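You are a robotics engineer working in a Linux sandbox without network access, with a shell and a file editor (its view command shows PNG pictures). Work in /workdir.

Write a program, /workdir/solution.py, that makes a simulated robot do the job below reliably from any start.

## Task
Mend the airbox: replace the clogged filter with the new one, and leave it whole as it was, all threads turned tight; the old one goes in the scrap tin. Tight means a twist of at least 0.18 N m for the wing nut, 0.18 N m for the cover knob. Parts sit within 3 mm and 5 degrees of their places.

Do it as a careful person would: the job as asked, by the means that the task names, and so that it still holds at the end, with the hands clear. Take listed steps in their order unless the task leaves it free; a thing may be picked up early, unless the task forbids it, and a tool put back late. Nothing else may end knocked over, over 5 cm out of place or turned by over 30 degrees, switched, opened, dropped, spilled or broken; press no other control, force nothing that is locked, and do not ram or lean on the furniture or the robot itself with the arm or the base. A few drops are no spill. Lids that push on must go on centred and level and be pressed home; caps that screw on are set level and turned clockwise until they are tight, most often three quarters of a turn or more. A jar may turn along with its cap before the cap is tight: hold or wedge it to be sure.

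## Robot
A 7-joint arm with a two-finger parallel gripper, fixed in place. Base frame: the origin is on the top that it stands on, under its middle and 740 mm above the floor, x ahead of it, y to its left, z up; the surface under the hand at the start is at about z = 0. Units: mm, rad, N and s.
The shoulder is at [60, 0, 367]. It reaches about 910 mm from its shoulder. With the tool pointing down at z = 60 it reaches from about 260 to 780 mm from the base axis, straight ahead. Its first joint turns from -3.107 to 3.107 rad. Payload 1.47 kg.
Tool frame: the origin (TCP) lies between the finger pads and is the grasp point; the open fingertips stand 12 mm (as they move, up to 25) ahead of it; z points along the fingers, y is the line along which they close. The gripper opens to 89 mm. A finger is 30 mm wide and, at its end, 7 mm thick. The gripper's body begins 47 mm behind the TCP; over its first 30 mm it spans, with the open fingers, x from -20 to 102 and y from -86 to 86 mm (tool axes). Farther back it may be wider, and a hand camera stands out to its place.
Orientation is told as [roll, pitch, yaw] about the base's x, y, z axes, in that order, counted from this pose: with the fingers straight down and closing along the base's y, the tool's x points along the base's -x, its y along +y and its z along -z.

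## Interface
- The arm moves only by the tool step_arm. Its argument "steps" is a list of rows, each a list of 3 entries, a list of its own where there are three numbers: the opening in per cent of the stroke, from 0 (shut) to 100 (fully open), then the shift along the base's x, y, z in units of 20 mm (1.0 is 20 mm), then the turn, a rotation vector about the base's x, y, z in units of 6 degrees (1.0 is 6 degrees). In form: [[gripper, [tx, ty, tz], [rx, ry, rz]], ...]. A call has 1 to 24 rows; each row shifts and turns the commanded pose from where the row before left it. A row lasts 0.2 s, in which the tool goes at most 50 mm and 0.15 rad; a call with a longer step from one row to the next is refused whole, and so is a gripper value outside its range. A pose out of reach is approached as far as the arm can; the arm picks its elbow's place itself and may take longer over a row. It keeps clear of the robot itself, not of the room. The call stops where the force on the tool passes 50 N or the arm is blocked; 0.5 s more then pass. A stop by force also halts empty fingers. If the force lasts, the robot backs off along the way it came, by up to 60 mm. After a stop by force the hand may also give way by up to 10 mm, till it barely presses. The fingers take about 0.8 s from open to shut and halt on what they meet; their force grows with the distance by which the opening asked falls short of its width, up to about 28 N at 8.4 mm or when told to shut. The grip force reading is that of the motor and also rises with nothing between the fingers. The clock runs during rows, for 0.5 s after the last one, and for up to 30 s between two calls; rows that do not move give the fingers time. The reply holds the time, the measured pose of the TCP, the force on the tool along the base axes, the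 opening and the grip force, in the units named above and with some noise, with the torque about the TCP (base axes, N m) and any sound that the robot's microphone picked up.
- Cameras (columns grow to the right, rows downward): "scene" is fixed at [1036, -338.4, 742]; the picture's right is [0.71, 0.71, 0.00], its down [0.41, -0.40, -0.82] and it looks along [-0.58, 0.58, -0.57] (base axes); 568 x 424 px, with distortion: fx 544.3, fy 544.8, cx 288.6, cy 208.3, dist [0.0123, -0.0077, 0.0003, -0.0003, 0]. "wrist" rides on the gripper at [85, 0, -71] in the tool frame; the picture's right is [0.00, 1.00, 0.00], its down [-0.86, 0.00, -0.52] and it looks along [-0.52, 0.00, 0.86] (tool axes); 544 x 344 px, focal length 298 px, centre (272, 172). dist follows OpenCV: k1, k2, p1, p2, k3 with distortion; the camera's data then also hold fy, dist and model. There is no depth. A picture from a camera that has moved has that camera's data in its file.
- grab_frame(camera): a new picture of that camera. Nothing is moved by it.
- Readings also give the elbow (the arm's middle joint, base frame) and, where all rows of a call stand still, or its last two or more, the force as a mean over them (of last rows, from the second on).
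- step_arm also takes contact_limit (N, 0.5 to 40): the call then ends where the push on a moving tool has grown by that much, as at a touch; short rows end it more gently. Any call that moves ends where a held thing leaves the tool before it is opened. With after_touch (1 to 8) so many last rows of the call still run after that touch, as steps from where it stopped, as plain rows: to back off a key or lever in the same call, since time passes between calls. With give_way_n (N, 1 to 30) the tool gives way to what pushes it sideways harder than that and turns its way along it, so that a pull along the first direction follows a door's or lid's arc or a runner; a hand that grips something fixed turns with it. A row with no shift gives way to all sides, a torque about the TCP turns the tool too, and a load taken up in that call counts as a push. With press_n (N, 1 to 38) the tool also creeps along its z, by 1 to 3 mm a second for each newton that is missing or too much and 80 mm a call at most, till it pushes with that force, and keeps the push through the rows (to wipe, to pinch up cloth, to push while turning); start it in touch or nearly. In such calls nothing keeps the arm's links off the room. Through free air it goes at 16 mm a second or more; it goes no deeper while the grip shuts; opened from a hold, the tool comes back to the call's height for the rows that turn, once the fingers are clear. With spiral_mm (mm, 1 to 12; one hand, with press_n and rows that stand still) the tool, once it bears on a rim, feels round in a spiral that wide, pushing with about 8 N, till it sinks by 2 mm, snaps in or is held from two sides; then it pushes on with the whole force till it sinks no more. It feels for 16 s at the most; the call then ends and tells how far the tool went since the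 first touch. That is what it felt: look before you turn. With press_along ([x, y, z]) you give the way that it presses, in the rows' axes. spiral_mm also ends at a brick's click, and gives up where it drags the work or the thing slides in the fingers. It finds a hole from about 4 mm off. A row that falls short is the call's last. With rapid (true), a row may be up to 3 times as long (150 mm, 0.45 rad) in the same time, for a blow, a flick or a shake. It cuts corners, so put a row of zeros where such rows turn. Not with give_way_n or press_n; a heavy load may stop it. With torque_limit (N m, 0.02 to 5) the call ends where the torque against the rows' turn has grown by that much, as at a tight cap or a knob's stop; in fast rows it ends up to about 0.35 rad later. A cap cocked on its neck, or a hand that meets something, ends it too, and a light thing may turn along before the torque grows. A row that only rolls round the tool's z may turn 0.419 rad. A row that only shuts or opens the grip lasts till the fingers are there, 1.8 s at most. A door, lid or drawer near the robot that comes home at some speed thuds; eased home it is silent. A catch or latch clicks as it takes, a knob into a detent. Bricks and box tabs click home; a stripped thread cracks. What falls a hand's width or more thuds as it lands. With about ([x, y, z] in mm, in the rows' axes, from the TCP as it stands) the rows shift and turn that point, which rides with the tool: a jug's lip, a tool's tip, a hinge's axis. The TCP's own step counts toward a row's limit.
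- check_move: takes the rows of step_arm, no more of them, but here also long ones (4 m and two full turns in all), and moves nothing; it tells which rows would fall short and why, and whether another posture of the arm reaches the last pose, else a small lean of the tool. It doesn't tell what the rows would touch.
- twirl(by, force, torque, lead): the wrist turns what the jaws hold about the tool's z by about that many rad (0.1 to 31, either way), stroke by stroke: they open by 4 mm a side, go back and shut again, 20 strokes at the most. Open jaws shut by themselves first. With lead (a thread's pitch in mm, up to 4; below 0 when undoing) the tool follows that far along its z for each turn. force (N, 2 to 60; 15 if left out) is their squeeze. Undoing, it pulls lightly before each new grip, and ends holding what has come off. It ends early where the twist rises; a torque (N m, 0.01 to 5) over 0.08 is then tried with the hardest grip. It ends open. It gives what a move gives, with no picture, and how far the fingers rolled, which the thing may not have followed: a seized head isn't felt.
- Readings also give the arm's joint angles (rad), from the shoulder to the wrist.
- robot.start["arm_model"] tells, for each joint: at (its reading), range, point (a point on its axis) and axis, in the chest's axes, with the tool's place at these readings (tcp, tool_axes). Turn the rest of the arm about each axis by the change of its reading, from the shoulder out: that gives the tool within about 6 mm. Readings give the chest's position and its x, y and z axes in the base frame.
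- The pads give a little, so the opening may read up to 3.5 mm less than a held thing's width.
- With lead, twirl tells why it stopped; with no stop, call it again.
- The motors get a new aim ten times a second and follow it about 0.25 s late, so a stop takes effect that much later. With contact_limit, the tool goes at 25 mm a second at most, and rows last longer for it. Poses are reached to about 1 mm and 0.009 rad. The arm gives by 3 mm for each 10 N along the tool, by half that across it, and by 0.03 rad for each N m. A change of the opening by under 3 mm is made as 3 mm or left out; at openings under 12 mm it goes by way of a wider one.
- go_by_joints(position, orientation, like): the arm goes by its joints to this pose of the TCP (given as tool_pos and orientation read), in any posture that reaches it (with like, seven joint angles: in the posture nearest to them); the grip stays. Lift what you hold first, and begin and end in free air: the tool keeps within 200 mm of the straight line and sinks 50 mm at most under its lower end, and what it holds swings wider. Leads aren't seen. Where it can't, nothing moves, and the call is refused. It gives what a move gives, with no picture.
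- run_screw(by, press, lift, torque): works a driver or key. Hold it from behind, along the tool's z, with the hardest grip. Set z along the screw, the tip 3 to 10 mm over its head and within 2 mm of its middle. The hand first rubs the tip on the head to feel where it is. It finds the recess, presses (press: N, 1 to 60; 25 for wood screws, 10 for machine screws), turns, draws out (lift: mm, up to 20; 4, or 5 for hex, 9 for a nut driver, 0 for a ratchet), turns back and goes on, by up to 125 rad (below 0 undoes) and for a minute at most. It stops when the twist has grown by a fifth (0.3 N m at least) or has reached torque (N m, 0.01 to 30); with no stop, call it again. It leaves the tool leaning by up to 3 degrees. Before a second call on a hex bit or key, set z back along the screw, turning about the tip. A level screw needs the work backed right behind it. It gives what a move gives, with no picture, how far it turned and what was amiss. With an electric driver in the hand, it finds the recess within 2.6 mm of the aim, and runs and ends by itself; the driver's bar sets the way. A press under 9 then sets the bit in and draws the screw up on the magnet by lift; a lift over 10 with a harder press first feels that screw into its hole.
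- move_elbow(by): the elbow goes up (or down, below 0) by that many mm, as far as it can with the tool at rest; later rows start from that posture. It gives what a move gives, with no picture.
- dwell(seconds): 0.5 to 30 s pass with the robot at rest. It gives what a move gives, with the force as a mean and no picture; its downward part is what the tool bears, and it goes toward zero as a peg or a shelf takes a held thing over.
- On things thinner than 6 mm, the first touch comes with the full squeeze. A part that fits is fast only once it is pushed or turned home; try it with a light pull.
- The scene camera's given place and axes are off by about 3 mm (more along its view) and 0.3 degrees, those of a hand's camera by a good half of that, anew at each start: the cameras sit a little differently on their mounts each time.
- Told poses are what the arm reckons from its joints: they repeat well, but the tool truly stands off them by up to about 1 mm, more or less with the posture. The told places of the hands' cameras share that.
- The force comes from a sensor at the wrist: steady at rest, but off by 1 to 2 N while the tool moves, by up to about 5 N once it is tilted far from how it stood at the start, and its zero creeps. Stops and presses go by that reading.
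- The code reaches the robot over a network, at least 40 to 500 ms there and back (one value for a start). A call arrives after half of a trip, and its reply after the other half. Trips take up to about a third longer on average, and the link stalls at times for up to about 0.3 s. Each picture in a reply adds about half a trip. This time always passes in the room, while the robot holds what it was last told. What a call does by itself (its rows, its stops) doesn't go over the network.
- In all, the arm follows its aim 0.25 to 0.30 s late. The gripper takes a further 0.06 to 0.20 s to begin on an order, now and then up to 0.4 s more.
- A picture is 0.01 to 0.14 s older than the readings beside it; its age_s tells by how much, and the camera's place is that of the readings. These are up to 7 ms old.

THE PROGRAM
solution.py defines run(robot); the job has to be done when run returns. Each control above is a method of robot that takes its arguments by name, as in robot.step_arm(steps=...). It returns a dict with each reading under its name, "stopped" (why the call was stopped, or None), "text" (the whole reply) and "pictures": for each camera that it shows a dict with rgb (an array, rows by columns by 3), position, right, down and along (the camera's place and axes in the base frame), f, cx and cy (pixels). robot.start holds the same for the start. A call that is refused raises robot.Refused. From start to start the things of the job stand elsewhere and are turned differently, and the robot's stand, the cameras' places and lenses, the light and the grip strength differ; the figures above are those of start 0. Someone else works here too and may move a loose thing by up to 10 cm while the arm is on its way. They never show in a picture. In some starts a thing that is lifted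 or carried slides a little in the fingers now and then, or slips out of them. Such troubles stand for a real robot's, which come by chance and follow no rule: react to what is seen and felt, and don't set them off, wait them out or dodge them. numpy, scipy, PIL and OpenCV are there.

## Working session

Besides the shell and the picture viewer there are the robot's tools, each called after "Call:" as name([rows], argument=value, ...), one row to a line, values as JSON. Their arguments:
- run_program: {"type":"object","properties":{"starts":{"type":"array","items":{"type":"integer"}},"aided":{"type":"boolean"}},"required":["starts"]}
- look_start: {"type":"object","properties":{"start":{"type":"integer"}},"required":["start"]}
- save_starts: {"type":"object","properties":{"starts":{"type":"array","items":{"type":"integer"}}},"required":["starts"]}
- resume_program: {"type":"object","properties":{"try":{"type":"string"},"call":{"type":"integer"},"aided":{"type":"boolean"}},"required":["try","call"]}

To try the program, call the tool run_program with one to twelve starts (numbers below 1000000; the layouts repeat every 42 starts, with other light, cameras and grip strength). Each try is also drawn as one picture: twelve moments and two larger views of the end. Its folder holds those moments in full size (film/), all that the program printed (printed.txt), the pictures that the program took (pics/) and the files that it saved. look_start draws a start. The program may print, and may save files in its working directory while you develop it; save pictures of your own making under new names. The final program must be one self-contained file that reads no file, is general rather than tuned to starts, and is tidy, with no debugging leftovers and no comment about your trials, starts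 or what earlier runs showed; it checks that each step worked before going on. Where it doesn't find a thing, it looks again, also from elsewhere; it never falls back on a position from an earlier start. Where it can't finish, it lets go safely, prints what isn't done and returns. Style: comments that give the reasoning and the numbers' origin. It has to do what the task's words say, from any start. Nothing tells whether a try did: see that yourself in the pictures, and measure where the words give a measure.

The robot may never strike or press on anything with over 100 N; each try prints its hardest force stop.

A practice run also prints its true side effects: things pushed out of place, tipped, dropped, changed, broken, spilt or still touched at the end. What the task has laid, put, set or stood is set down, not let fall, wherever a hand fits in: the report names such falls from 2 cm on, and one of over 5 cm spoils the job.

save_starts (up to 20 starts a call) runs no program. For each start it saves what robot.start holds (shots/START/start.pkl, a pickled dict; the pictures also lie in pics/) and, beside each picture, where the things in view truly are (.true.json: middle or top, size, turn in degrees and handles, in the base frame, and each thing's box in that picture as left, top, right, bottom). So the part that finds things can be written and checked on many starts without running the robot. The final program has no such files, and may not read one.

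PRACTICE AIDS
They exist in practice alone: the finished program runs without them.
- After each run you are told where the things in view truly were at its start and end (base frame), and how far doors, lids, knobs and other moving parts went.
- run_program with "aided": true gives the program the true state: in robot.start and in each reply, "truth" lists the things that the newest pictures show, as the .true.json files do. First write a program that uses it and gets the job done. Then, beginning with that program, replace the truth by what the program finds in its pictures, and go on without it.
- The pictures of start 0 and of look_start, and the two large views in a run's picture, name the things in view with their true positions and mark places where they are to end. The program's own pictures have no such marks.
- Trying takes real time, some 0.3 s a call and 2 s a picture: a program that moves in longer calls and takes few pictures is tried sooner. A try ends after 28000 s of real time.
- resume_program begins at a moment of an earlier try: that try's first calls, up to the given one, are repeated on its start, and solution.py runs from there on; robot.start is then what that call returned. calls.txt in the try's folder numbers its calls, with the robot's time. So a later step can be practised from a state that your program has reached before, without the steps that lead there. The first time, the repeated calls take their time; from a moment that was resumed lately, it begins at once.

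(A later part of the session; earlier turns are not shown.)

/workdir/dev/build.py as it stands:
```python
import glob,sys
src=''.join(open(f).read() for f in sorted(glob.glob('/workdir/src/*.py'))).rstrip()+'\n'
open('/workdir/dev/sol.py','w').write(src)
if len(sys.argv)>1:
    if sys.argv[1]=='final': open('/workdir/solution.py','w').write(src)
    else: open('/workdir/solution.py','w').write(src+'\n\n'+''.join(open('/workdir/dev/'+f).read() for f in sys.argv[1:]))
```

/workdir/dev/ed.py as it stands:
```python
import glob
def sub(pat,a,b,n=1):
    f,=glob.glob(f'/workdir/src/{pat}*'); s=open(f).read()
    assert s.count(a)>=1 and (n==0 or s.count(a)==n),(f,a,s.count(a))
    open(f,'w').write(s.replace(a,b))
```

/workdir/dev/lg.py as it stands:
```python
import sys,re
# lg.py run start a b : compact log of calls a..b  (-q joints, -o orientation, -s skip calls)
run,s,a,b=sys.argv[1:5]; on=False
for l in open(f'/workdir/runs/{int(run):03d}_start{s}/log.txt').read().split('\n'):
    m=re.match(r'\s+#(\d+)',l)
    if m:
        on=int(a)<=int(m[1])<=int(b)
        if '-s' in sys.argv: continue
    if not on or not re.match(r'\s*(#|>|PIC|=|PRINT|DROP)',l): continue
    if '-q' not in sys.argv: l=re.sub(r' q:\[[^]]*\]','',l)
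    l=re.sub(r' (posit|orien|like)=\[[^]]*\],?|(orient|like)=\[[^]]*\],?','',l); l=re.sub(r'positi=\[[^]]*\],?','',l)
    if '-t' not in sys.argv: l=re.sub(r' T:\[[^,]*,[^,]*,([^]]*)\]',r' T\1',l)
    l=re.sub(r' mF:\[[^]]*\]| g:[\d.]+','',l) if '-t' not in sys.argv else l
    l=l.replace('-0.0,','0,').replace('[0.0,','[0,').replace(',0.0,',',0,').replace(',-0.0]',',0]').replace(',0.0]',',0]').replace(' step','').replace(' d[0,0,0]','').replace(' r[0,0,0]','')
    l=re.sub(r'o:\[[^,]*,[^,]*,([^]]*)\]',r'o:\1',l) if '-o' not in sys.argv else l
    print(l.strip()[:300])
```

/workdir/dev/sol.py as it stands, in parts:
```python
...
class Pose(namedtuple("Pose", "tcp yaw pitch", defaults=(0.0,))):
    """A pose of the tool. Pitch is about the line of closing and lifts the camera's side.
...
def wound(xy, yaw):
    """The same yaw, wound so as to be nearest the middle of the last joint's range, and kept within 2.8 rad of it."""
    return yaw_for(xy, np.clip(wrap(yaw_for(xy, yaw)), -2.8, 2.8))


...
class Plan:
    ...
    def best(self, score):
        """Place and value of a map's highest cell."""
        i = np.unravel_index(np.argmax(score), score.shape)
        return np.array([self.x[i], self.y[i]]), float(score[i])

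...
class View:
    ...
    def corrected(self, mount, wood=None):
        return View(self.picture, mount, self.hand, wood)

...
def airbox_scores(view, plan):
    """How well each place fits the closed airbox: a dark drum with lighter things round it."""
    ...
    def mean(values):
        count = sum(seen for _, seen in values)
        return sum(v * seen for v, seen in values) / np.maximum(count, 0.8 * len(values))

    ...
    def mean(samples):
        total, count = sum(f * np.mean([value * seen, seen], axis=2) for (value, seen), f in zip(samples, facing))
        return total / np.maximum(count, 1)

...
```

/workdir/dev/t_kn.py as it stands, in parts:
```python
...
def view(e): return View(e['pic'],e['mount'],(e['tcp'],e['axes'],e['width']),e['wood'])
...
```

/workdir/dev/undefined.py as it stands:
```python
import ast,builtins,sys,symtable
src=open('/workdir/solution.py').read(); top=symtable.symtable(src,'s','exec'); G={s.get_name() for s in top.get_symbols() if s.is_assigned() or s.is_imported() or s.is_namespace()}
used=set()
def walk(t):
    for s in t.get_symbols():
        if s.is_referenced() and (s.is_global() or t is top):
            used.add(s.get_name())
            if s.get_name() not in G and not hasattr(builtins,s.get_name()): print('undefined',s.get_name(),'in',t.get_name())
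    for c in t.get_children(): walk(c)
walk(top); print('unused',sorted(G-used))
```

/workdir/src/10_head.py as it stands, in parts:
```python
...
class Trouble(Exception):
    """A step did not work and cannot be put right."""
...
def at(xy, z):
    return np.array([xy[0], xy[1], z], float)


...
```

```bash
cd /workdir && python3 - <<'EOF'
import sys; sys.path.insert(0,'dev')
from ed import sub
sub('50','''            guess, score = plan.best(np.mean([airbox_scores(v.corrected(self.mount, self.wood), plan) for v in high], axis=0))
''','''            scores = [airbox_scores(view.corrected(self.mount, self.wood), plan) for view in high]
            guess, score = plan.best(np.mean(scores, axis=0))
''')
sub('60','''            # The pads' lowest corner goes to the floor. Held near it, the part also reaches the bench as soon as they do.
            pose = Pose(at(lie.xy, lie.floor + 24 * math.cos(pitch) + 15 * abs(math.sin(pitch))), wound(lie.xy, yaw), pitch)
''','''            # The pads' lowest corner goes to the floor. Held near it, the part reaches the bench as soon as they do.
            z = lie.floor + 24 * math.cos(pitch) + 15 * abs(math.sin(pitch))
            pose = Pose(at(lie.xy, z), wound(lie.xy, yaw), pitch)
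''')
EOF
python3 dev/build.py x_log.py x_trace.py x_drop8.py && python3 dev/undefined.py; awk 'length>120 {print FILENAME": "FNR": "length}' src/*
```

```text
unused ['STK']
```

Call:
run_program(starts=[127,152,102,103,104,105,106,107,108,109,110,111], aided=true)

```text
start 127: the program ran to its end; ended at 1457 s after 719 calls; force stops 0; side effects: none; picture: runs/047_start127/film.png
truly, at the start (base frame, mm): new filter middle [144.0, -488.0, 23.0], turned 30.0 degrees; airbox cover middle [290.0, -630.0, 117.0], turned -90.0 degrees; cover knob middle [290.0, -630.0, 178.0], turned -90.0 degrees; air scrap top [200.0, -789.0, 4.0], turned -122.0 degrees
truly, at the end (base frame, mm): airbox cover middle [290.0, -629.0, 117.0], turned -105.0 degrees; cover knob middle [290.0, -630.0, 178.0], turned -86.0 degrees; clogged filter middle [205.0, -787.0, 27.0], turned -142.0 degrees; air scrap top [200.0, -789.0, 4.0], turned -122.0 degrees; leaflet middle [525.0, -657.0, 133.0], turned -82.0 degrees; scrap tin middle [200.0, -789.0, 14.0], turned -122.0 degrees
The airbox is mended, and the clogged filter is in the tin. #718

start 152: the program ran to its end; ended at 1401 s after 776 calls; force stops 0; side effects: none; picture: runs/047_start152/film.png
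truly, at the start (base frame, mm): new filter middle [277.0, 306.0, 23.0], turned 37.0 degrees; airbox cover middle [170.0, 509.0, 117.0], turned 45.0 degrees; cover knob middle [170.0, 509.0, 178.0], turned 45.0 degrees; air scrap top [342.0, 625.0, 4.0], turned 53.0 degrees
truly, at the end (base frame, mm): airbox cover middle [169.0, 509.0, 117.0], turned 74.0 degrees; cover knob middle [170.0, 509.0, 178.0], turned -74.0 degrees; clogged filter middle [342.0, 632.0, 27.0], turned 43.0 degrees; air scrap top [342.0, 625.0, 4.0], turned 53.0 degrees; leaflet middle [146.0, 791.0, 133.0], turned 40.0 degrees; scrap tin middle [342.0, 625.0, 14.0], turned 53.0 degrees
new filter: the new filter has been moved. #417
The airbox is mended, and the clogged filter is in the tin. #775

start 102: the program ran to its end; ended at 1285 s after 696 calls; force stops 0; side effects: none; picture: runs/047_start102/film.png
truly, at the start (base frame, mm): new filter middle [186.0, -423.0, 23.0], turned 39.0 degrees; airbox cover middle [290.0, -530.0, 117.0], turned -90.0 degrees; cover knob middle [290.0, -530.0, 178.0], turned -90.0 degrees; air scrap top [255.0, -741.0, 4.0], turned -112.0 degrees
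truly, at the end (base frame, mm): airbox cover middle [290.0, -530.0, 117.0], turned -90.0 degrees; cover knob middle [290.0, -530.0, 178.0], turned 45.0 degrees; clogged filter middle [262.0, -737.0, 27.0], turned -142.0 degrees; air scrap top [255.0, -741.0, 4.0], turned -112.0 degrees; leaflet middle [521.0, -552.0, 133.0], turned -95.0 degrees; scrap tin middle [255.0, -741.0, 14.0], turned -112.0 degrees
The airbox is mended, and the clogged filter is in the tin. #695

start 103: the program ran to its end; ended at 1260 s after 791 calls; force stops 0; side effects: none; picture: runs/047_start103/film.png
truly, at the start (base frame, mm): new filter middle [271.0, 253.0, 23.0], turned -14.0 degrees; airbox cover middle [430.0, 290.0, 117.0], turned 0.0 degrees; cover knob middle [430.0, 290.0, 178.0], turned 0.0 degrees; air scrap top [614.0, 336.0, 4.0], turned 2.0 degrees; leaflet middle [434.0, 551.0, 133.0], turned -5.0 degrees
truly, at the end (base frame, mm): airbox cover middle [430.0, 291.0, 117.0], turned 0.0 degrees; cover knob middle [430.0, 290.0, 178.0], turned -77.0 degrees; clogged filter middle [609.0, 331.0, 27.0], turned 1.0 degrees; air scrap top [614.0, 336.0, 4.0], turned 2.0 degrees; leaflet middle [434.0, 551.0, 133.0], turned -5.0 degrees; scrap tin middle [614.0, 336.0, 14.0], turned 2.0 degrees
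The airbox is mended, and the clogged filter is in the tin. #790

start 104: the program ran to its end; ended at 651 s after 561 calls; force stops 0; side effects: air knob on the floor; picture: runs/047_start104/film.png
truly, at the start (base frame, mm): new filter middle [197.0, 188.0, 23.0], turned 133.0 degrees; airbox cover middle [330.0, 290.0, 117.0], turned 0.0 degrees; cover knob middle [330.0, 290.0, 178.0], turned 0.0 degrees; air scrap top [452.0, 140.0, 4.0], turned -33.0 degrees; scrap tin middle [452.0, 140.0, 14.0], turned -33.0 degrees
truly, at the end (base frame, mm): new filter middle [197.0, 188.0, 23.0], turned 133.0 degrees; airbox cover middle [330.0, 290.0, 117.0], turned 0.0 degrees; air scrap top [452.0, 140.0, 4.0], turned -33.0 degrees; scrap tin middle [452.0, 140.0, 14.0], turned -33.0 degrees; rocker arm middle [630.0, 98.0, 7.0], turned -12.0 degrees; leaflet middle [367.0, 542.0, 133.0], turned -1.0 degrees
cover knob: the cover knob was missed. #106
cover knob: the cover knob was not found. #267
cover knob: the cover knob was missed. #277
cover knob: the cover knob was not found. #364
cover knob: the cover knob was missed. #375
cover knob: the cover knob was not found. #463
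cover knob: the cover knob was missed. #473
Giving up: the cover knob was not found. Not done: take off the cover knob, take off the c #560

start 105: the program ran to its end; ended at 1239 s after 806 calls; force stops 0; side effects: none; picture: runs/047_start105/film.png
truly, at the start (base frame, mm): new filter middle [271.0, -87.0, 23.0], turned 174.0 degrees; airbox cover middle [474.0, -64.0, 117.0], turned -45.0 degrees; cover knob middle [474.0, -64.0, 178.0], turned -45.0 degrees; air scrap top [658.0, -209.0, 4.0], turned -17.0 degrees
truly, at the end (base frame, mm): airbox cover middle [474.0, -64.0, 117.0], turned -45.0 degrees; cover knob middle [474.0, -64.0, 178.0], turned 39.0 degrees; clogged filter middle [664.0, -212.0, 27.0], turned -62.0 degrees; air scrap top [658.0, -209.0, 4.0], turned -17.0 degrees; leaflet middle [729.0, 51.0, 133.0], turned -39.0 degrees; scrap tin middle [658.0, -209.0, 14.0], turned -17.0 degrees
cover knob: the cover knob has been moved. #642
The airbox is mended, and the clogged filter is in the tin. #805

start 106: the program ran to its end; ended at 1143 s after 737 calls; force stops 0; side effects: none; picture: runs/047_start106/film.png
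truly, at the start (base frame, mm): new filter middle [288.0, 80.0, 23.0], turned -105.0 degrees; airbox cover middle [480.0, 240.0, 117.0], turned 0.0 degrees; cover knob middle [480.0, 240.0, 178.0], turned 0.0 degrees; air scrap top [723.0, 189.0, 4.0], turned 15.0 degrees; gear cover middle [-50.0, 295.0, 23.0], turned 0.0 degrees
truly, at the end (base frame, mm): airbox cover middle [481.0, 240.0, 117.0], turned 0.0 degrees; cover knob middle [480.0, 240.0, 178.0], turned 22.0 degrees; clogged filter middle [728.0, 192.0, 27.0], turned -17.0 degrees; air scrap top [723.0, 189.0, 4.0], turned 15.0 degrees; leaflet middle [557.0, 481.0, 133.0], turned -11.0 degrees; scrap tin middle [723.0, 189.0, 14.0], turned 15.0 degrees
The airbox is mended, and the clogged filter is in the tin. #736

start 107: the program ran to its end; ended at 1054 s after 700 calls; force stops 0; side effects: none; picture: runs/047_start107/film.png
truly, at the start (base frame, mm): new filter middle [346.0, 84.0, 23.0], turned 39.0 degrees; airbox cover middle [380.0, 240.0, 117.0], turned 0.0 degrees; cover knob middle [380.0, 240.0, 178.0], turned 0.0 degrees; air scrap top [629.0, 202.0, 4.0], turned -21.0 degrees
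truly, at the end (base frame, mm): airbox cover middle [381.0, 240.0, 117.0], turned 30.0 degrees; cover knob middle [380.0, 240.0, 178.0], turned 31.0 degrees; clogged filter middle [634.0, 207.0, 27.0], turned -1.0 degrees; air scrap top [629.0, 202.0, 4.0], turned -21.0 degrees; leaflet middle [543.0, 483.0, 133.0], turned -12.0 degrees; scrap tin middle [629.0, 202.0, 14.0], turned -21.0 degrees
The airbox is mended, and the clogged filter is in the tin. #698

start 108: the program ran to its end; ended at 1082 s after 701 calls; force stops 0; side effects: none; picture: runs/047_start108/film.png
truly, at the start (base frame, mm): new filter middle [324.0, 97.0, 23.0], turned 16.0 degrees; airbox cover middle [480.0, 240.0, 117.0], turned 0.0 degrees; cover knob middle [480.0, 240.0, 178.0], turned 0.0 degrees; air scrap top [683.0, 199.0, 4.0], turned -17.0 degrees
truly, at the end (base frame, mm): airbox cover middle [481.0, 240.0, 117.0], turned 0.0 degrees; cover knob middle [480.0, 240.0, 178.0], turned -86.0 degrees; clogged filter middle [692.0, 200.0, 27.0], turned -1.0 degrees; air scrap top [683.0, 199.0, 4.0], turned -17.0 degrees; leaflet middle [660.0, 462.0, 133.0], turned 12.0 degrees; scrap tin middle [683.0, 199.0, 14.0], turned -17.0 degrees
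The airbox is mended, and the clogged filter is in the tin. #700

start 109: the program ran to its end; ended at 1532 s after 795 calls; force stops 0; side effects: none; picture: runs/047_start109/film.png
truly, at the start (base frame, mm): new filter middle [60.0, 396.0, 23.0], turned -77.0 degrees; airbox cover middle [170.0, 580.0, 117.0], turned 45.0 degrees; cover knob middle [170.0, 580.0, 178.0], turned 45.0 degrees; air scrap top [304.0, 696.0, 4.0], turned 39.0 degrees
truly, at the end (base frame, mm): airbox cover middle [169.0, 580.0, 117.0], turned 45.0 degrees; cover knob middle [170.0, 580.0, 178.0], turned 25.0 degrees; clogged filter middle [298.0, 693.0, 27.0], turned 28.0 degrees; air scrap top [304.0, 696.0, 4.0], turned 39.0 degrees; leaflet middle [47.0, 814.0, 133.0], turned 54.0 degrees; scrap tin middle [304.0, 696.0, 14.0], turned 39.0 degrees
The airbox is mended, and the clogged filter is in the tin. #794

start 110: the program ran to its end; ended at 1208 s after 770 calls; force stops 0; side effects: none; picture: runs/047_start110/film.png
truly, at the start (base frame, mm): new filter middle [277.0, 306.0, 23.0], turned 37.0 degrees; airbox cover middle [170.0, 509.0, 117.0], turned 45.0 degrees; cover knob middle [170.0, 509.0, 178.0], turned 45.0 degrees; air scrap top [341.0, 625.0, 4.0], turned 53.0 degrees
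truly, at the end (base frame, mm): airbox cover middle [170.0, 509.0, 117.0], turned 45.0 degrees; cover knob middle [170.0, 509.0, 178.0], turned -81.0 degrees; clogged filter middle [335.0, 622.0, 27.0], turned 27.0 degrees; air scrap top [341.0, 625.0, 4.0], turned 53.0 degrees; leaflet middle [146.0, 791.0, 133.0], turned 40.0 degrees; scrap tin middle [341.0, 625.0, 14.0], turned 53.0 degrees
wing nut: the wing nut has been moved. #466
The airbox is mended, and the clogged filter is in the tin. #769

start 111: the program ran to its end; ended at 1192 s after 726 calls; force stops 0; side effects: none; picture: runs/047_start111/film.png
truly, at the start (base frame, mm): new filter middle [233.0, 45.0, 23.0], turned 121.0 degrees; airbox cover middle [403.0, -64.0, 117.0], turned -45.0 degrees; cover knob middle [403.0, -64.0, 178.0], turned -45.0 degrees; air scrap top [543.0, -220.0, 4.0], turned -48.0 degrees
truly, at the end (base frame, mm): airbox cover middle [403.0, -63.0, 117.0], turned -45.0 degrees; cover knob middle [403.0, -64.0, 178.0], turned -127.0 degrees; clogged filter middle [550.0, -223.0, 27.0], turned -78.0 degrees; air scrap top [543.0, -220.0, 4.0], turned -48.0 degrees; scrap tin middle [543.0, -220.0, 14.0], turned -48.0 degrees; leaflet middle [706.0, -10.0, 133.0], turned -51.0 degrees
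The airbox is mended, and the clogged filter is in the tin. #725
```

```bash
cd /workdir; grep -n "DROP\|PRINT\|PLAN" runs/047_start104/log.txt | cut -c1-220; python3 dev/lg.py 047 104 30 110 | cut -c1-230 | head -120
```

```text
110:PRINT Trying again with the cover knob: let fall.
113:DROP cover knob hand [330.0, 289.0, 223.0] fall 196 r 0 -> [274.0, 68.0, 10.0] tilt 180 moved 228 #95
129:PRINT Trying again with the cover knob: the cover knob was missed.
196:PLAN cover knob r 228 tilt 3.1 merit 4.7 pitch -0.45 1.0 #161
221:PRINT Trying again with the cover knob: let fall.
224:DROP cover knob hand [549.0, 348.0, 75.0] fall 48 r 227 -> [1012.0, 313.0, -730.0] tilt 0 moved 464 #188
328:PRINT Trying again with the cover knob: the cover knob was not found.
343:PRINT Trying again with the cover knob: the cover knob was missed.
455:PRINT Trying again with the cover knob: the cover knob was not found.
471:PRINT Trying again with the cover knob: the cover knob was missed.
584:PRINT Trying again with the cover knob: the cover knob was not found.
599:PRINT Trying again with the cover knob: the cover knob was missed.
711:PRINT Giving up: the cover knob was not found. Not done: take off the cover knob, take off the cover, take off the seal, take off the wing nut, take off the filter lid, put the clogged filter in the tin, fit the new 
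#31 29 n5 g100 r[0,0,1.57]  p:[330.5,289.1,239.5] o:0.04 F:[-0.1,0,-0.3] T0.0 w:88.9
#32 29 n1 g100  p:[330.5,289.1,239.5] o:0.037 T0.0 w:88.9
PIC 8 prepare/survey/look_round new filter:[197, 188, 23]y133t0 airbox cover:[330, 290, 117]y0t0 cover knob:[330, 290, 178]y0t0
= calibrate ([330.1, 288.8], [-0.965, -2.053, -1.634, -0.003, -0.001, -0.001])
= part_scores ('new filter', 0.0, [-79.0, -121.0])
= part_scores ('new filter', 1.0, [197.0, 185.0])
= part_scores ('new filter', 1.0, [197.0, 187.0])
= part_scores ('new filter', 0.87, [198.0, 188.0])
= find_tin (0.8, [450.0559798401703, 140.8240907677618])
> take_off cover knob #33
>> pick_up cover knob #33
>>> unscrew cover knob #33
#34 34 n1 g100 d[-0.4,-0.4,0] r[0,0,-0.04]  p:[330.6,289.1,239.4] o:0 F:[0,0.2,0.2] T0.01 w:88.9
#35 35 n1 g58  p:[329.9,288.2,239.4] o:0 T0.0 w:51.8
#36 36 n3 g58 d[0,0,-11.3] contac=4 p:[330.5,288.7,228.4] o:0 F:[0.1,0.2,-0.3] T0.01 w:51.8
#37 37 n1 g58 d[-0.2,-0.1,0]  p:[330.5,288.7,228.7] o:0 F:[0.2,0,-0.3] T0.01 w:51.8
>>>> close_on cover knob #37
#38 39 n7 g58 d[0,0,-32.1] contac=4 p:[329.8,287.9,195.7] o:0 F:[-0.1,0.2,-0.1] T0.01 w:51.8
#39 40 n1 g0  p:[330.4,289.5,196.1] o:0.002 T-0.01 w:34.6
#40 42 n6 g0 d[0,0,9.0] contac=7 p:[330.4,289.5,196.1] o:0.002 F:[0.4,0.9,0.1] T0.0 w:34.6 stopped in row 3:TOUCH
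#41 43 n1 g58  p:[329.9,288.6,196.1] o:0.002 T0.0 w:51.8
#42 46 n13 g58 r[0,0,-4.97]  p:[329.6,288.6,195.9] o:1.304 F:[0.2,0.1,-0.3] T0.0 w:51.8
#43 47 n1 g58 d[-0.1,0,0.4]  p:[329.7,288.7,197.0] o:1.309 F:[0.1,0.2,-0.2] T0.0 w:51.8
#44 49 n1 g0  p:[330.1,288.6,197.1] o:1.307 T0.02 w:33.1
#45 52 n14 g0 r[0,0,5.24]  p:[329.5,289.1,197.8] o:0.267 F:[-1.3,2.3,2.0] T0.01 w:33.1
#46 54 n6 g0 d[0,0,9.0] contac=7 p:[329.5,289.1,197.8] o:0.26 F:[-0.3,0.8,-0.1] T0.02 w:33.1 stopped in row 4:TOUCH
#47 55 n1 g58  p:[329.6,289.1,197.7] o:0.26 T0.01 w:52.6
#48 59 n14 g58 r[0,0,-5.24]  p:[329.3,288.6,197.4] o:1.309 F:[-0.1,0,-0.5] T0.01 w:52.6
#49 60 n1 g58 d[0.1,0,-0.5]  p:[329.2,288.6,197.4] o:1.314 F:[0,0,-0.2] T0.01 w:52.6
#50 61 n1 g0  p:[330.3,288.5,197.4] o:1.307 T0.01 w:33.1
#51 64 n14 g0 r[0,0,5.24]  p:[329.4,289.2,198.4] o:0.269 F:[-1.9,0.4,2.9] T-0.01 w:33.1
#52 66 n6 g0 d[0,0,9.0] contac=7 p:[329.3,289.2,198.4] o:0.271 F:[-0.2,0.3,0.1] T0.03 w:33.1 stopped in row 4:TOUCH
#53 67 n1 g58  p:[329.3,289.2,198.4] o:0.262 T0.01 w:52.6
#54 70 n14 g58 r[0,0,-5.24]  p:[329.7,288.4,197.9] o:1.305 F:[0.1,0,0] T0.0 w:52.6
#55 71 n1 g58 d[0.3,0.1,-0.2]  p:[329.7,288.5,198.1] o:1.309 F:[-0.3,-0.1,-0.3] T0.0 w:52.6
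#56 73 n1 g0  p:[330.0,288.6,198.1] o:1.307 T-0.01 w:33.1
#57 76 n14 g0 r[0,0,5.24]  p:[329.9,289.3,198.9] o:0.265 F:[-2.1,0.7,2.9] T-0.02 w:33.1
#58 78 n6 g0 d[0,0,9.0] contac=7 p:[329.9,289.3,198.9] o:0.265 F:[0,0.8,0] T0.01 w:33.1 stopped in row 4:TOUCH
#59 79 n1 g58  p:[329.9,289.3,198.9] o:0.265 T0.01 w:52.6
#60 82 n14 g58 r[0,0,-5.24]  p:[330.3,289.0,198.6] o:1.302 F:[-0.2,-0.1,-0.4] T0.0 w:52.6
#61 83 n1 g58 d[0.1,0.1,0.1]  p:[330.2,289.1,198.5] o:1.308 F:[-0.2,0,-0.4] T0.0 w:52.6
#62 85 n1 g0  p:[330.1,288.9,199.7] o:1.308 T0.0 w:33.1
#63 88 n14 g0 r[0,0,5.24]  p:[329.9,289.1,200.8] o:0.269 F:[-0.1,0.7,2.9] T-0.03 w:33.1
#64 90 n6 g0 d[0,0,9.0] contac=7 p:[329.9,289.1,200.8] o:0.267 F:[0.6,0.8,0.2] T0.03 w:33.1 stopped in row 4:TOUCH
#65 91 n1 g58  p:[329.9,289.1,200.8] o:0.267 T0.0 w:51.5
#66 94 n14 g58 r[0,0,-5.24]  p:[329.9,289.2,200.5] o:1.306 F:[-0.3,0,-0.3] T0.01 w:51.5
#67 95 n1 g58 d[0,-0.1,-1.0]  p:[330.0,289.2,200.5] o:1.311 F:[-0.1,0,-0.3] T0.01 w:51.5
#68 98 n1 g0  p:[330.3,288.4,199.0] o:1.31 T0.01 w:33.1
#69 101 n14 g0 r[0,0,5.24]  p:[329.7,289.3,200.0] o:0.262 F:[-2.5,1.2,-0.2] T-0.02 w:33.1
#70 102 n6 g0 d[0,0,9.0] contac=7 p:[329.7,289.3,200.0] o:0.264 F:[-1.3,-0.2,-0.3] T0.01 w:33.1 stopped in row 4:TOUCH
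#71 104 n1 g58  p:[330.5,288.5,198.9] o:0.264 T0.01 w:51.8
#72 108 n14 g58 r[0,0,-5.24]  p:[329.9,288.7,199.3] o:1.304 F:[0,-0.1,-0.1] T0.01 w:51.8
#73 109 n1 g58 d[0,-0.1,0.7]  p:[330.1,289.0,200.5] o:1.309 F:[-0.3,0,-0.1] T0.01 w:51.8
#74 110 n1 g0  p:[330.4,289.0,200.6] o:1.309 T0.01 w:33.1
#75 113 n14 g0 r[0,0,5.24]  p:[329.8,289.2,201.3] o:0.271 F:[-1.1,0.4,3.8] T-0.02 w:33.1
#76 115 n6 g0 d[0,0,9.0] contac=7 p:[329.8,289.2,201.3] o:0.269 F:[0.4,0.6,0.3] T-0.02 w:33.1 stopped in row 4:TOUCH
#77 116 n1 g58  p:[329.8,289.2,201.2] o:0.26 T0.0 w:52.6
#78 120 n14 g58 r[0,0,-5.24]  p:[330.0,289.2,201.2] o:1.305 F:[-0.1,-0.2,0] T0.01 w:52.6
#79 120 n1 g58 d[0,-0.1,0.2]  p:[330.0,289.3,201.2] o:1.311 F:[0.2,0.2,0] T0.01 w:52.6
#80 122 n1 g0  p:[330.3,289.2,201.3] o:1.311 T0.0 w:33.1
#81 125 n14 g0 r[0,0,5.24]  p:[330.5,289.4,202.1] o:0.264 F:[2.2,2.3,1.0] T-0.02 w:33.1
#82 126 n6 g0 d[0,0,9.0] contac=7 p:[330.5,289.4,202.1] o:0.262 F:[1.3,1.1,-0.2] T0.03 w:33.1 stopped in row 3:TOUCH
#83 128 n1 g58  p:[330.0,288.6,202.2] o:0.26 T0.01 w:52.6
#84 131 n14 g58 r[0,0,-5.24]  p:[330.4,288.2,202.0] o:1.304 F:[-0.3,0.1,-0.3] T0.01 w:52.6
#85 132 n1 g58 d[0,-0.1,0.2]  p:[330.5,288.1,201.9] o:1.309 F:[-0.4,0.2,-0.3] T0.01 w:52.6
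#86 134 n1 g0  p:[330.3,288.2,202.4] o:1.307 T-0.03 w:33.1
#87 137 n14 g0 r[0,0,5.24]  p:[329.9,288.8,202.6] o:0.267 F:[-2.0,1.5,0.7] T0.01 w:33.1
#88 139 n6 g0 d[0,0,9.0] contac=7 p:[330.0,288.5,211.4] o:0.262 F:[-0.1,0.2,-0.8] T0.01 w:33.1
>> park #88
#89 141 n3 g0 d[0,0,11.8] contac=15 p:[330.4,289.1,223.3] o:0.262 F:[0,0.2,-0.5] T0.01 w:33.1
#90 142 n1 g58  p:[330.4,289.1,223.2] o:0.262 T0.0 w:52.6 heard:thud
#91 143 n3 g58  p:[330.4,289.1,223.2] o:0.262 T0.0 w:52.6
PRINT Trying again with the cover knob: let fall.
> after_slip cover knob #91
#92 144 n1 g58  p:[330.4,289.1,223.2] o:0.262 T0.0 w:52.6
DROP cover knob hand [330.0, 289.0, 223.0] fall 196 r 0 -> [274.0, 68.0, 10.0] tilt 180 moved 228 #95
> take_off cover knob #95
>> pick_up cover knob #95
>>> unscrew cover knob #95
#96 148 n1 g58 d[0,0,17.0]  p:[330.0,288.5,240.1] o:0.262 F:[-0.2,0.1,-0.5] T0.01 w:52.6
#97 149 n1 g58 d[-0.1,0.2,0]  p:[330.3,288.5,240.2] o:0.262 F:[0,0.2,-0.2] T0.0 w:52.6
#98 150 go_b   p:[330.5,288.3,240.5] o:0.262 F:[0,0.2,-0.2] T0.0 w:52.6
#99 151 n1 g58  p:[330.1,288.5,240.4] o:0.262 T0.0 w:52.6
#100 152 n3 g58 d[0,0,-12.0] contac=4 p:[330.5,289.0,228.4] o:0.262 F:[-0.1,0.4,0] T0.01 w:52.6
#101 153 n1 g58 d[-0.4,0.5,0]  p:[330.4,288.9,228.3] o:0.262 F:[-0.4,0.2,0.1] T0.01 w:52.6
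>>>> close_on cover knob #101
#102 155 n7 g58 d[0,0,-31.9] contac=4 p:[330.2,289.1,196.0] o:0.262 F:[0,0,-0.1] T0.01 w:52.6
#103 156 n1 g0  p:[329.9,289.2,195.6] o:0.262 T0.01 w:5.0
#104 158 n1 g58  p:[330.1,289.3,196.7] o:0.262 T0.01 w:51.5
#105 159 n2 g58 d[0,0,35.0]  p:[329.8,289.3,231.5] o:0.262 F:[-0.4,0.2,-0.1] T0.0 w:51.5
#106 160 n1 g58 d[0,0,8.5]  p:[329.2,288.7,239.9] o:0.262 F:[-0.2,0.3,-0.3] T0.01 w:51.5
PRINT Trying again with the cover knob: the cover knob was missed.
> take_off cover knob #106
>> sight cover knob #106
>>> stand_up cover knob #106
#107 161 n2 g58 d[0,0,60.0]  p:[329.6,288.9,300.1] o:0.262 F:[-0.5,0.2,-0.4] T0.01 w:51.5
#108 162 n2 g58 d[0.3,-0.1,0] r[0,0,-0.23]  p:[329.8,289.1,299.9] o:0.03 F:[-0.1,0.2,-0.2] T0.01 w:51.5
#109 162 n1 g58  p:[329.7,289.1,299.9] o:0.031 F:[-0.1,0.2,-0.1] T0.01 w:51.5
#110 163 n1 g58  p:[329.7,289.1,299.9] o:0.031 T0.01 w:51.5
PIC 11 sight/stand_up/search_fallen/search_cover/look_round new filter:[197, 188, 23]y133t0 airbox cover:[330, 290, 117]y0t0 cover knob:[274, 68, 10]y167t180
```

```bash
cd /workdir && grep -l -i "crack" runs/0[34]*/log.txt | head; grep -h -o "heard:[a-z ,]*" runs/04[4-7]*/log.txt | sort | uniq -c | sort -rn | head; python3 - <<'EOF'
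import sys; sys.path.insert(0,'dev')
from ed import sub
sub('60','''        return max(plans, key=lambda plan: plan[0])[1:]
''','''        if not plans:
            raise Trouble(f"the {part.name} lies so that it cannot be gripped")
        return max(plans, key=lambda plan: plan[0])[1:]
''')
EOF
for s in 127 152 102 103 105 106 107 108 109 110 111; do echo "== $s"; grep "DROP\|PRINT" runs/047_start$s/log.txt | cut -c1-150; done
```

```text
     33 heard:thud
      3 heard:thud,thud
      1 heard:thud,thud,thud
== 127
PRINT Trying again with the cover knob: let fall.
DROP cover knob hand [290.0, -631.0, 218.0] fall 190 r 0 -> [290.0, -630.0, 184.0] tilt 0 moved 1 #97
PRINT Trying again with the cover knob: let fall.
DROP cover knob hand [110.0, -630.0, 76.0] fall 48 r 180 -> [109.0, -629.0, 10.0] tilt 0 moved 2 #116
PRINT Trying again with the wing nut: let fall.
DROP wing nut hand [290.0, -632.0, 174.0] fall 146 r 1 -> [290.0, -630.0, 145.0] tilt 0 moved 2 #283
PRINT The airbox is mended, and the clogged filter is in the tin.
== 152
PRINT Trying again with the cover knob: let fall.
DROP cover knob hand [171.0, 508.0, 222.0] fall 194 r 0 -> [170.0, 509.0, 184.0] tilt 0 moved 1 #95
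PRINT Trying again with the cover knob: let fall.
DROP cover knob hand [31.0, 398.0, 75.0] fall 48 r 179 -> [43.0, 367.0, 17.0] tilt 90 moved 33 #119
PRINT Trying again with the wing nut: let fall.
DROP wing nut hand [172.0, 508.0, 178.0] fall 150 r 0 -> [170.0, 509.0, 145.0] tilt 0 moved 2 #335
PRINT Trying again with the new filter: the new filter has been moved.
PRINT The airbox is mended, and the clogged filter is in the tin.
== 102
PRINT Trying again with the cover knob: let fall.
DROP cover knob hand [290.0, -530.0, 216.0] fall 189 r 1 -> [290.0, -530.0, 184.0] tilt 0 moved 1 #96
PRINT Trying again with the cover knob: let fall.
DROP cover knob hand [320.0, -350.0, 76.0] fall 48 r 183 -> [323.0, -345.0, 10.0] tilt 0 moved 6 #123
PRINT Trying again with the wing nut: let fall.
DROP wing nut hand [290.0, -530.0, 212.0] fall 184 r 0 -> [290.0, -530.0, 145.0] tilt 0 moved 0 #288
PRINT The airbox is mended, and the clogged filter is in the tin.
== 103
PRINT Trying again with the cover knob: let fall.
DROP cover knob hand [429.0, 290.0, 218.0] fall 190 r 0 -> [430.0, 290.0, 184.0] tilt 0 moved 1 #94
PRINT Trying again with the cover knob: let fall.
DROP cover knob hand [440.0, 110.0, 76.0] fall 48 r 180 -> [441.0, 109.0, 10.0] tilt 0 moved 2 #118
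PRINT Trying again with the wing nut: let fall.
DROP wing nut hand [429.0, 289.0, 198.0] fall 170 r 0 -> [430.0, 290.0, 145.0] tilt 0 moved 1 #319
PRINT The airbox is mended, and the clogged filter is in the tin.
== 105
PRINT Trying again with the cover knob: let fall.
DROP cover knob hand [474.0, -63.0, 218.0] fall 190 r 0 -> [474.0, -64.0, 184.0] tilt 0 moved 1 #95
PRINT Trying again with the cover knob: let fall.
DROP cover knob hand [424.0, -244.0, 76.0] fall 48 r 187 -> [425.0, -243.0, 10.0] tilt 0 moved 1 #119
PRINT Trying again with the wing nut: let fall.
DROP wing nut hand [474.0, -64.0, 178.0] fall 150 r 0 -> [474.0, -64.0, 145.0] tilt 0 moved 1 #288
PRINT Trying again with the cover knob: the cover knob has been moved.
PRINT The airbox is mended, and the clogged filter is in the tin.
== 106
PRINT Trying again with the cover knob: let fall.
DROP cover knob hand [480.0, 240.0, 215.0] fall 187 r 0 -> [480.0, 240.0, 184.0] tilt 0 moved 0 #100
PRINT Trying again with the cover knob: let fall.
DROP cover knob hand [320.0, 310.0, 76.0] fall 48 r 175 -> [320.0, 310.0, 10.0] tilt 0 moved 0 #118
PRINT Trying again with the wing nut: let fall.
DROP wing nut hand [480.0, 241.0, 209.0] fall 181 r 0 -> [480.0, 240.0, 145.0] tilt 0 moved 1 #287
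PRINT The airbox is mended, and the clogged filter is in the tin.
== 107
PRINT Trying again with the cover knob: let fall.
DROP cover knob hand [381.0, 241.0, 217.0] fall 189 r 0 -> [380.0, 240.0, 184.0] tilt 0 moved 2 #94
PRINT Trying again with the cover knob: let fall.
DROP cover knob hand [502.0, 90.0, 76.0] fall 49 r 193 -> [501.0, 92.0, 10.0] tilt 0 moved 2 #113
PRINT Trying again with the wing nut: let fall.
DROP wing nut hand [381.0, 241.0, 181.0] fall 153 r 0 -> [380.0, 240.0, 145.0] tilt 0 moved 1 #279
PRINT The airbox is mended, and the clogged filter is in the tin.
== 108
PRINT Trying again with the cover knob: let fall.
DROP cover knob hand [481.0, 241.0, 217.0] fall 189 r 0 -> [480.0, 240.0, 184.0] tilt 0 moved 1 #97
PRINT Trying again with the cover knob: let fall.
DROP cover knob hand [321.0, 311.0, 75.0] fall 48 r 175 -> [320.0, 310.0, 10.0] tilt 0 moved 1 #118
PRINT Trying again with the wing nut: let fall.
DROP wing nut hand [480.0, 241.0, 201.0] fall 173 r 1 -> [480.0, 240.0, 145.0] tilt 0 moved 1 #286
PRINT The airbox is mended, and the clogged filter is in the tin.
== 109
PRINT Trying again with the cover knob: let fall.
DROP cover knob hand [169.0, 580.0, 218.0] fall 191 r 1 -> [170.0, 580.0, 184.0] tilt 0 moved 1 #96
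PRINT Trying again with the cover knob: let fall.
DROP cover knob hand [279.0, 440.0, 76.0] fall 48 r 178 -> [185.0, 428.0, 10.0] tilt 180 moved 94 #122
PRINT Trying again with the wing nut: let fall.
DROP wing nut hand [169.0, 580.0, 200.0] fall 172 r 0 -> [170.0, 580.0, 145.0] tilt 0 moved 1 #382
PRINT The airbox is mended, and the clogged filter is in the tin.
== 110
PRINT Trying again with the cover knob: let fall.
DROP cover knob hand [168.0, 510.0, 217.0] fall 189 r 0 -> [170.0, 509.0, 184.0] tilt 0 moved 2 #94
PRINT Trying again with the cover knob: let fall.
DROP cover knob hand [28.0, 401.0, 75.0] fall 48 r 178 -> [31.0, 397.0, 10.0] tilt 0 moved 5 #119
PRINT Trying again with the wing nut: let fall.
DROP wing nut hand [168.0, 510.0, 180.0] fall 152 r 0 -> [170.0, 509.0, 145.0] tilt 0 moved 2 #285
PRINT Trying again with the wing nut: the wing nut has been moved.
PRINT The airbox is mended, and the clogged filter is in the tin.
== 111
PRINT Trying again with the cover knob: let fall.
DROP cover knob hand [402.0, -63.0, 216.0] fall 188 r 1 -> [403.0, -64.0, 184.0] tilt 0 moved 1 #96
PRINT Trying again with the cover knob: let fall.
DROP cover knob hand [362.0, -254.0, 75.0] fall 48 r 194 -> [362.0, -254.0, 10.0] tilt 0 moved 0 #115
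PRINT Trying again with the wing nut: let fall.
DROP wing nut hand [403.0, -64.0, 205.0] fall 177 r 0 -> [403.0, -64.0, 145.0] tilt 0 moved 0 #284
PRINT The airbox is mended, and the clogged filter is in the tin.
```

View /workdir/runs/047_start107/film.png

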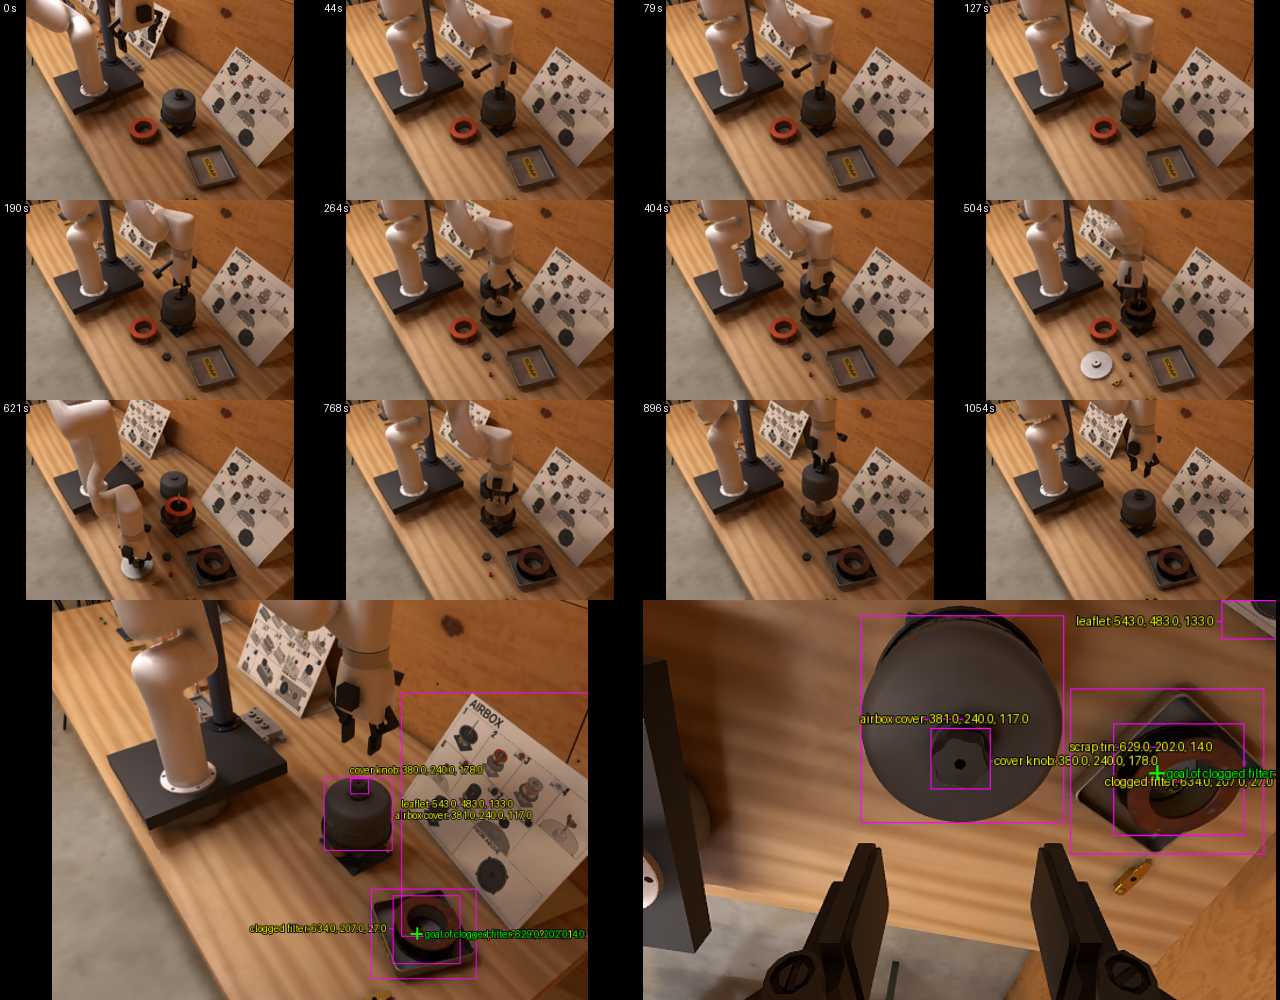

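```bash
cd /workdir && python3 dev/build.py final && python3 dev/undefined.py; python3 -m py_compile solution.py && wc solution.py && grep -n -i "trial\|start [0-9]\|earlier\|debug\|truth\|open(\|pickle\|print(" solution.py; python3 -m pyflakes solution.py 2>&1 | head; grep -n "^\s*#\|  # " solution.py | cut -c1-170
```

```text
unused ['run']
 1662 10649 82428 solution.py
891:            trial, spots, least = copy(self), {}, 22
892:            trial.blocks = dict(self.blocks)
894:                room, spots[part] = trial.free_spot(part)
895:                trial.place(part, spots[part])
1621:                print(f"Trying again with the {part.name}: {setback}.")
1658:        print("The airbox is mended, and the clogged filter is in the tin.")
1660:        print(f"Giving up: {trouble}. Not done: {', '.join(name for name, _, _ in to_do)}.")
python3.13: No module named pyflakes
62:# The parts, measured on the airbox. seat: height of the underside when in place.
63:# hold: height of the TCP over the underside, such that the fingertips reach well down the
64:# part and still clear what is under it. width: reading when held. opening: to pass over it.
65:# snag: the least height over its seat or thread at which it can lodge, on a rim, a spigot or the stud's end.
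66:# sag: how much lower it may come to hang by sliding; a filter then also swings down round its wall.
81:# ---------------------------------------------------------------- the arm
85:LEFT_LIMIT = 1.9  # rad of the first joint; beyond it the arm meets the post on its stand
86:STROKE = 0.89  # mm of opening for each per cent
148:    # The hand must stay bent down from the forearm: where the two line up, the wrist flips over.
165:        self.held = None  # (part, grip)
173:        # Calls that press do not tell of a loss, but the fingers then close on the stud or on nothing.
227:        # Any tilt that is left over from a contact is taken out along the way.
244:            # Twice what the force reading may be off by.
254:                # Each miss is mostly chance, so only a share of it is put down to the bookkeeping.
300:            # A held part goes at 0.15 m/s, so that it is not thrown far if it slips.
316:# ---------------------------------------------------------------- pictures
378:        # Two boxes a side, 1.5 mm oversize: the pad, and the wider link behind it.
439:# ---------------------------------------------------------------- finding things
441:# Seen from above, the parts are level circles: (radius, height), the hole first.
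445:# Shades along other circles: (radius, height, shade, a value that fails, a value that passes).
540:        # The rim is straight but for the last 15 mm of each side.
563:    # The outline: both flanks, and the far half of the shoulder (radius 20, 50 mm from the axis).
590:        # Each term is scaled by its scatter: 0.4 px, 2 mm and 0.003 rad for the mount, 0.5 mm in height.
601:# ---------------------------------------------------------------- fallen parts
607:BOSS = 11  # radius of the boss under the knob
610:# The small parts topple when they fall. pieces: convex bodies that make up the part.
611:# rests: the ways in which it can lie, as (spin about its axis, tilt). colour: as in TINTS.
617:Lie = namedtuple("Lie", "xy floor tilt azimuth")  # the part's top leans towards the azimuth
632:    # Dark corners abound, and reach 0.67; so the knob's patch has to be a clear one.
642:        # Upside down the knob shows a hole too, but with the boss's rim round it: 0.5 or more against 0.2.
645:    # On the bench other brass things reach 0.68; on the airbox there are none.
673:# The wide parts come to lean on things, at any angle.
674:Lean = namedtuple("Lean", "top normal")  # the middle of the part's top, and its axis
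675:LID_BOSS = (17, 23)  # a circle as in CIRCLES; without it the lid looks much the same upside down
744:# ---------------------------------------------------------------- free space
760:STAND = Block((0, 40), 0, 100, (140, 185))  # the plate that the robot stands on, taken generously
761:AIRBOX = ["airbox", "stud"]  # its two blocks
762:UNKNOWN = ["low", "tall"]  # the two maps of all other things
763:BENCH_RADIUS = 410  # from the airbox to the nearest wall, which is wooden and cannot be told from the bench
782:    # The grain changes by up to half as much from pixel to pixel.
785:    # Sheen makes wood nearly as pale as paper; so a patch is judged by its median as well.
793:    # Growing by two pixels gives back what the edges' blur took, and closes specks.
803:        self.barred = []  # poses that turned out to be blocked
808:        # Bench is seen past a narrow thing from one side or another. Those that could be
809:        # taken for one of the small parts are marked by their colour.
813:        # Known things may go away, so their places count as bench, shadows included.
817:        # Of other things only the outline is known. Narrow ones are taken to be low, and those
818:        # over 45 mm across to be as tall as the leaflet, but for the stand's deep shadow.
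848:        over_bench = (pose.tcp + pose.axes @ [102, 0, -47])[2]  # the camera's lowest corner
874:        # On the way there the hand's body is higher than the leaflet; the part and the fingers' links must pass it.
883:        # Room counts up to 35 mm; beyond that, nearer the airbox is better, being farther from the bench's edge.
919:# ---------------------------------------------------------------- moving about and looking
921:TRAVEL_Z = 240  # empty fingers pass 25 mm over the closed airbox
922:ABOVE_ALL = 300  # and here over the leaflet, which is 265 mm high
923:FOUND = 0.45  # of a score of 1; other things with a hole stay under this once they are marked down
930:        # The pads' patch of contact, 9.5 mm ahead of the TCP, is to lie at the wall's mid line.
1018:            # The camera's axis meets the tool's 69 mm ahead of the TCP.
1066:            # Swing round on a circle well inside the room's walls, with the camera facing outwards.
1095:        # The nut and the seal are carried over the lid, and may also lodge on the stud's end.
1116:        # If the knob is tilted, the views differ by 2 mm. The hole gives 1.4 or more, bare cover 0.2.
1125:        # Other things fit by up to 0.12. The lid's rims are faint, and it gets 0.11 when upside down.
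1156:# ---------------------------------------------------------------- the job
1159:# Who chooses a spot on the bench first: those that roll should, but wide ones may have to.
1161:# The upright hand's body would meet the stud while it holds a filter; these pitches clear it by 5 mm.
1163:# For a filter on its edge. At this slant, only 9 mm less of the finger fits into its bore.
1165:THREAD_START = {KNOB: 175, NUT: 135.5}  # height of the underside where the thread takes
1166:# A stroke brings the same shape back between the fingers: five of six lobes, or the other wing.
1168:LEAD = 1 / (2 * PI)  # mm for each rad
1169:WIDE = 60  # opening that passes over a small part however it lies
1170:# Pitches for handling a fallen part; beyond them the camera, or the box opposite it, nears the bench.
1171:# A part on its side falls upright once it is raised by 0.8 rad; the knob on its head tips at 1.14 rad.
1173:TRIES = 10  # for each step
1174:TIGHT = 0.3  # N m: the 0.18 asked, and more than the 0.08 by which a reading scatters
1185:        self.loose = {NEW_FILTER}  # the parts that stand on the bench; the others are on the airbox
1186:        self.fallen = set()  # those that may not be standing upright
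1187:        self.spots = {}  # where on the bench each part is to wait
1188:        self.wings = 0.0  # yaw of the nut, once it is tight again
1190:    # ---- where the parts are
1216:    # ---- taking and setting down
1245:                # It may sit higher than it should, by as much as the filter's spigot.
1272:            # The pads give up to 3.5 mm, and the seal gives too.
1305:                # It hangs by its edge and would not bear another lift. Pressed down, it swings back level.
1334:            # On its side the knob's ends look much alike; but its top is where the last turn left it.
1342:                # There will be more room once the airbox is open and the new filter is off the bench.
1359:        # The hand only swings round while it is upright, where the wrist is far from flipping over.
1372:        # On the airbox the fingers have to close past the stud, with the hand's body on the outside.
1376:            # The pads' lowest corner goes to the floor. Held near it, the part reaches the bench as soon as they do.
1384:                # Then the top is to end high, and a pitch has to be worth its poorer hold.
1401:            # Until it is level, its lower edge hangs up to 27 mm deeper.
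1410:            # Its two faces are alike.
1430:        # A hand that stops lower than this has the part past all snags, though it may have slid in the fingers.
1446:    # ---- threads
1453:        # The strokes go to and fro about the middle of the last joint's range.
1456:            # A light pull tells whether the thread holds; a part that has fallen back on the stud lies loose.
1496:    # ---- the parts on the stud
1507:            # The seal sits between the nut's wings, so the fingers go either side of those.
1524:        # Only a grip taken on the bench tells, by the hand's height, whether the part is home.
1536:        # The threads' pitch is 1 mm, and the parts draw up about 1 mm before they reach their seats.
1544:    # ---- the filters
1555:        # The tighter end decides; then come more room at both ends, and little turning.
1567:            # It may have fallen into the tin; if it leans there, it hides the tin until it is taken out.
1573:        # Set 5 mm off the middle, so that the outer finger has room inside the tin.
1576:        # On the tin's rim it would land 24 mm early.
1598:    # ---- the whole
```

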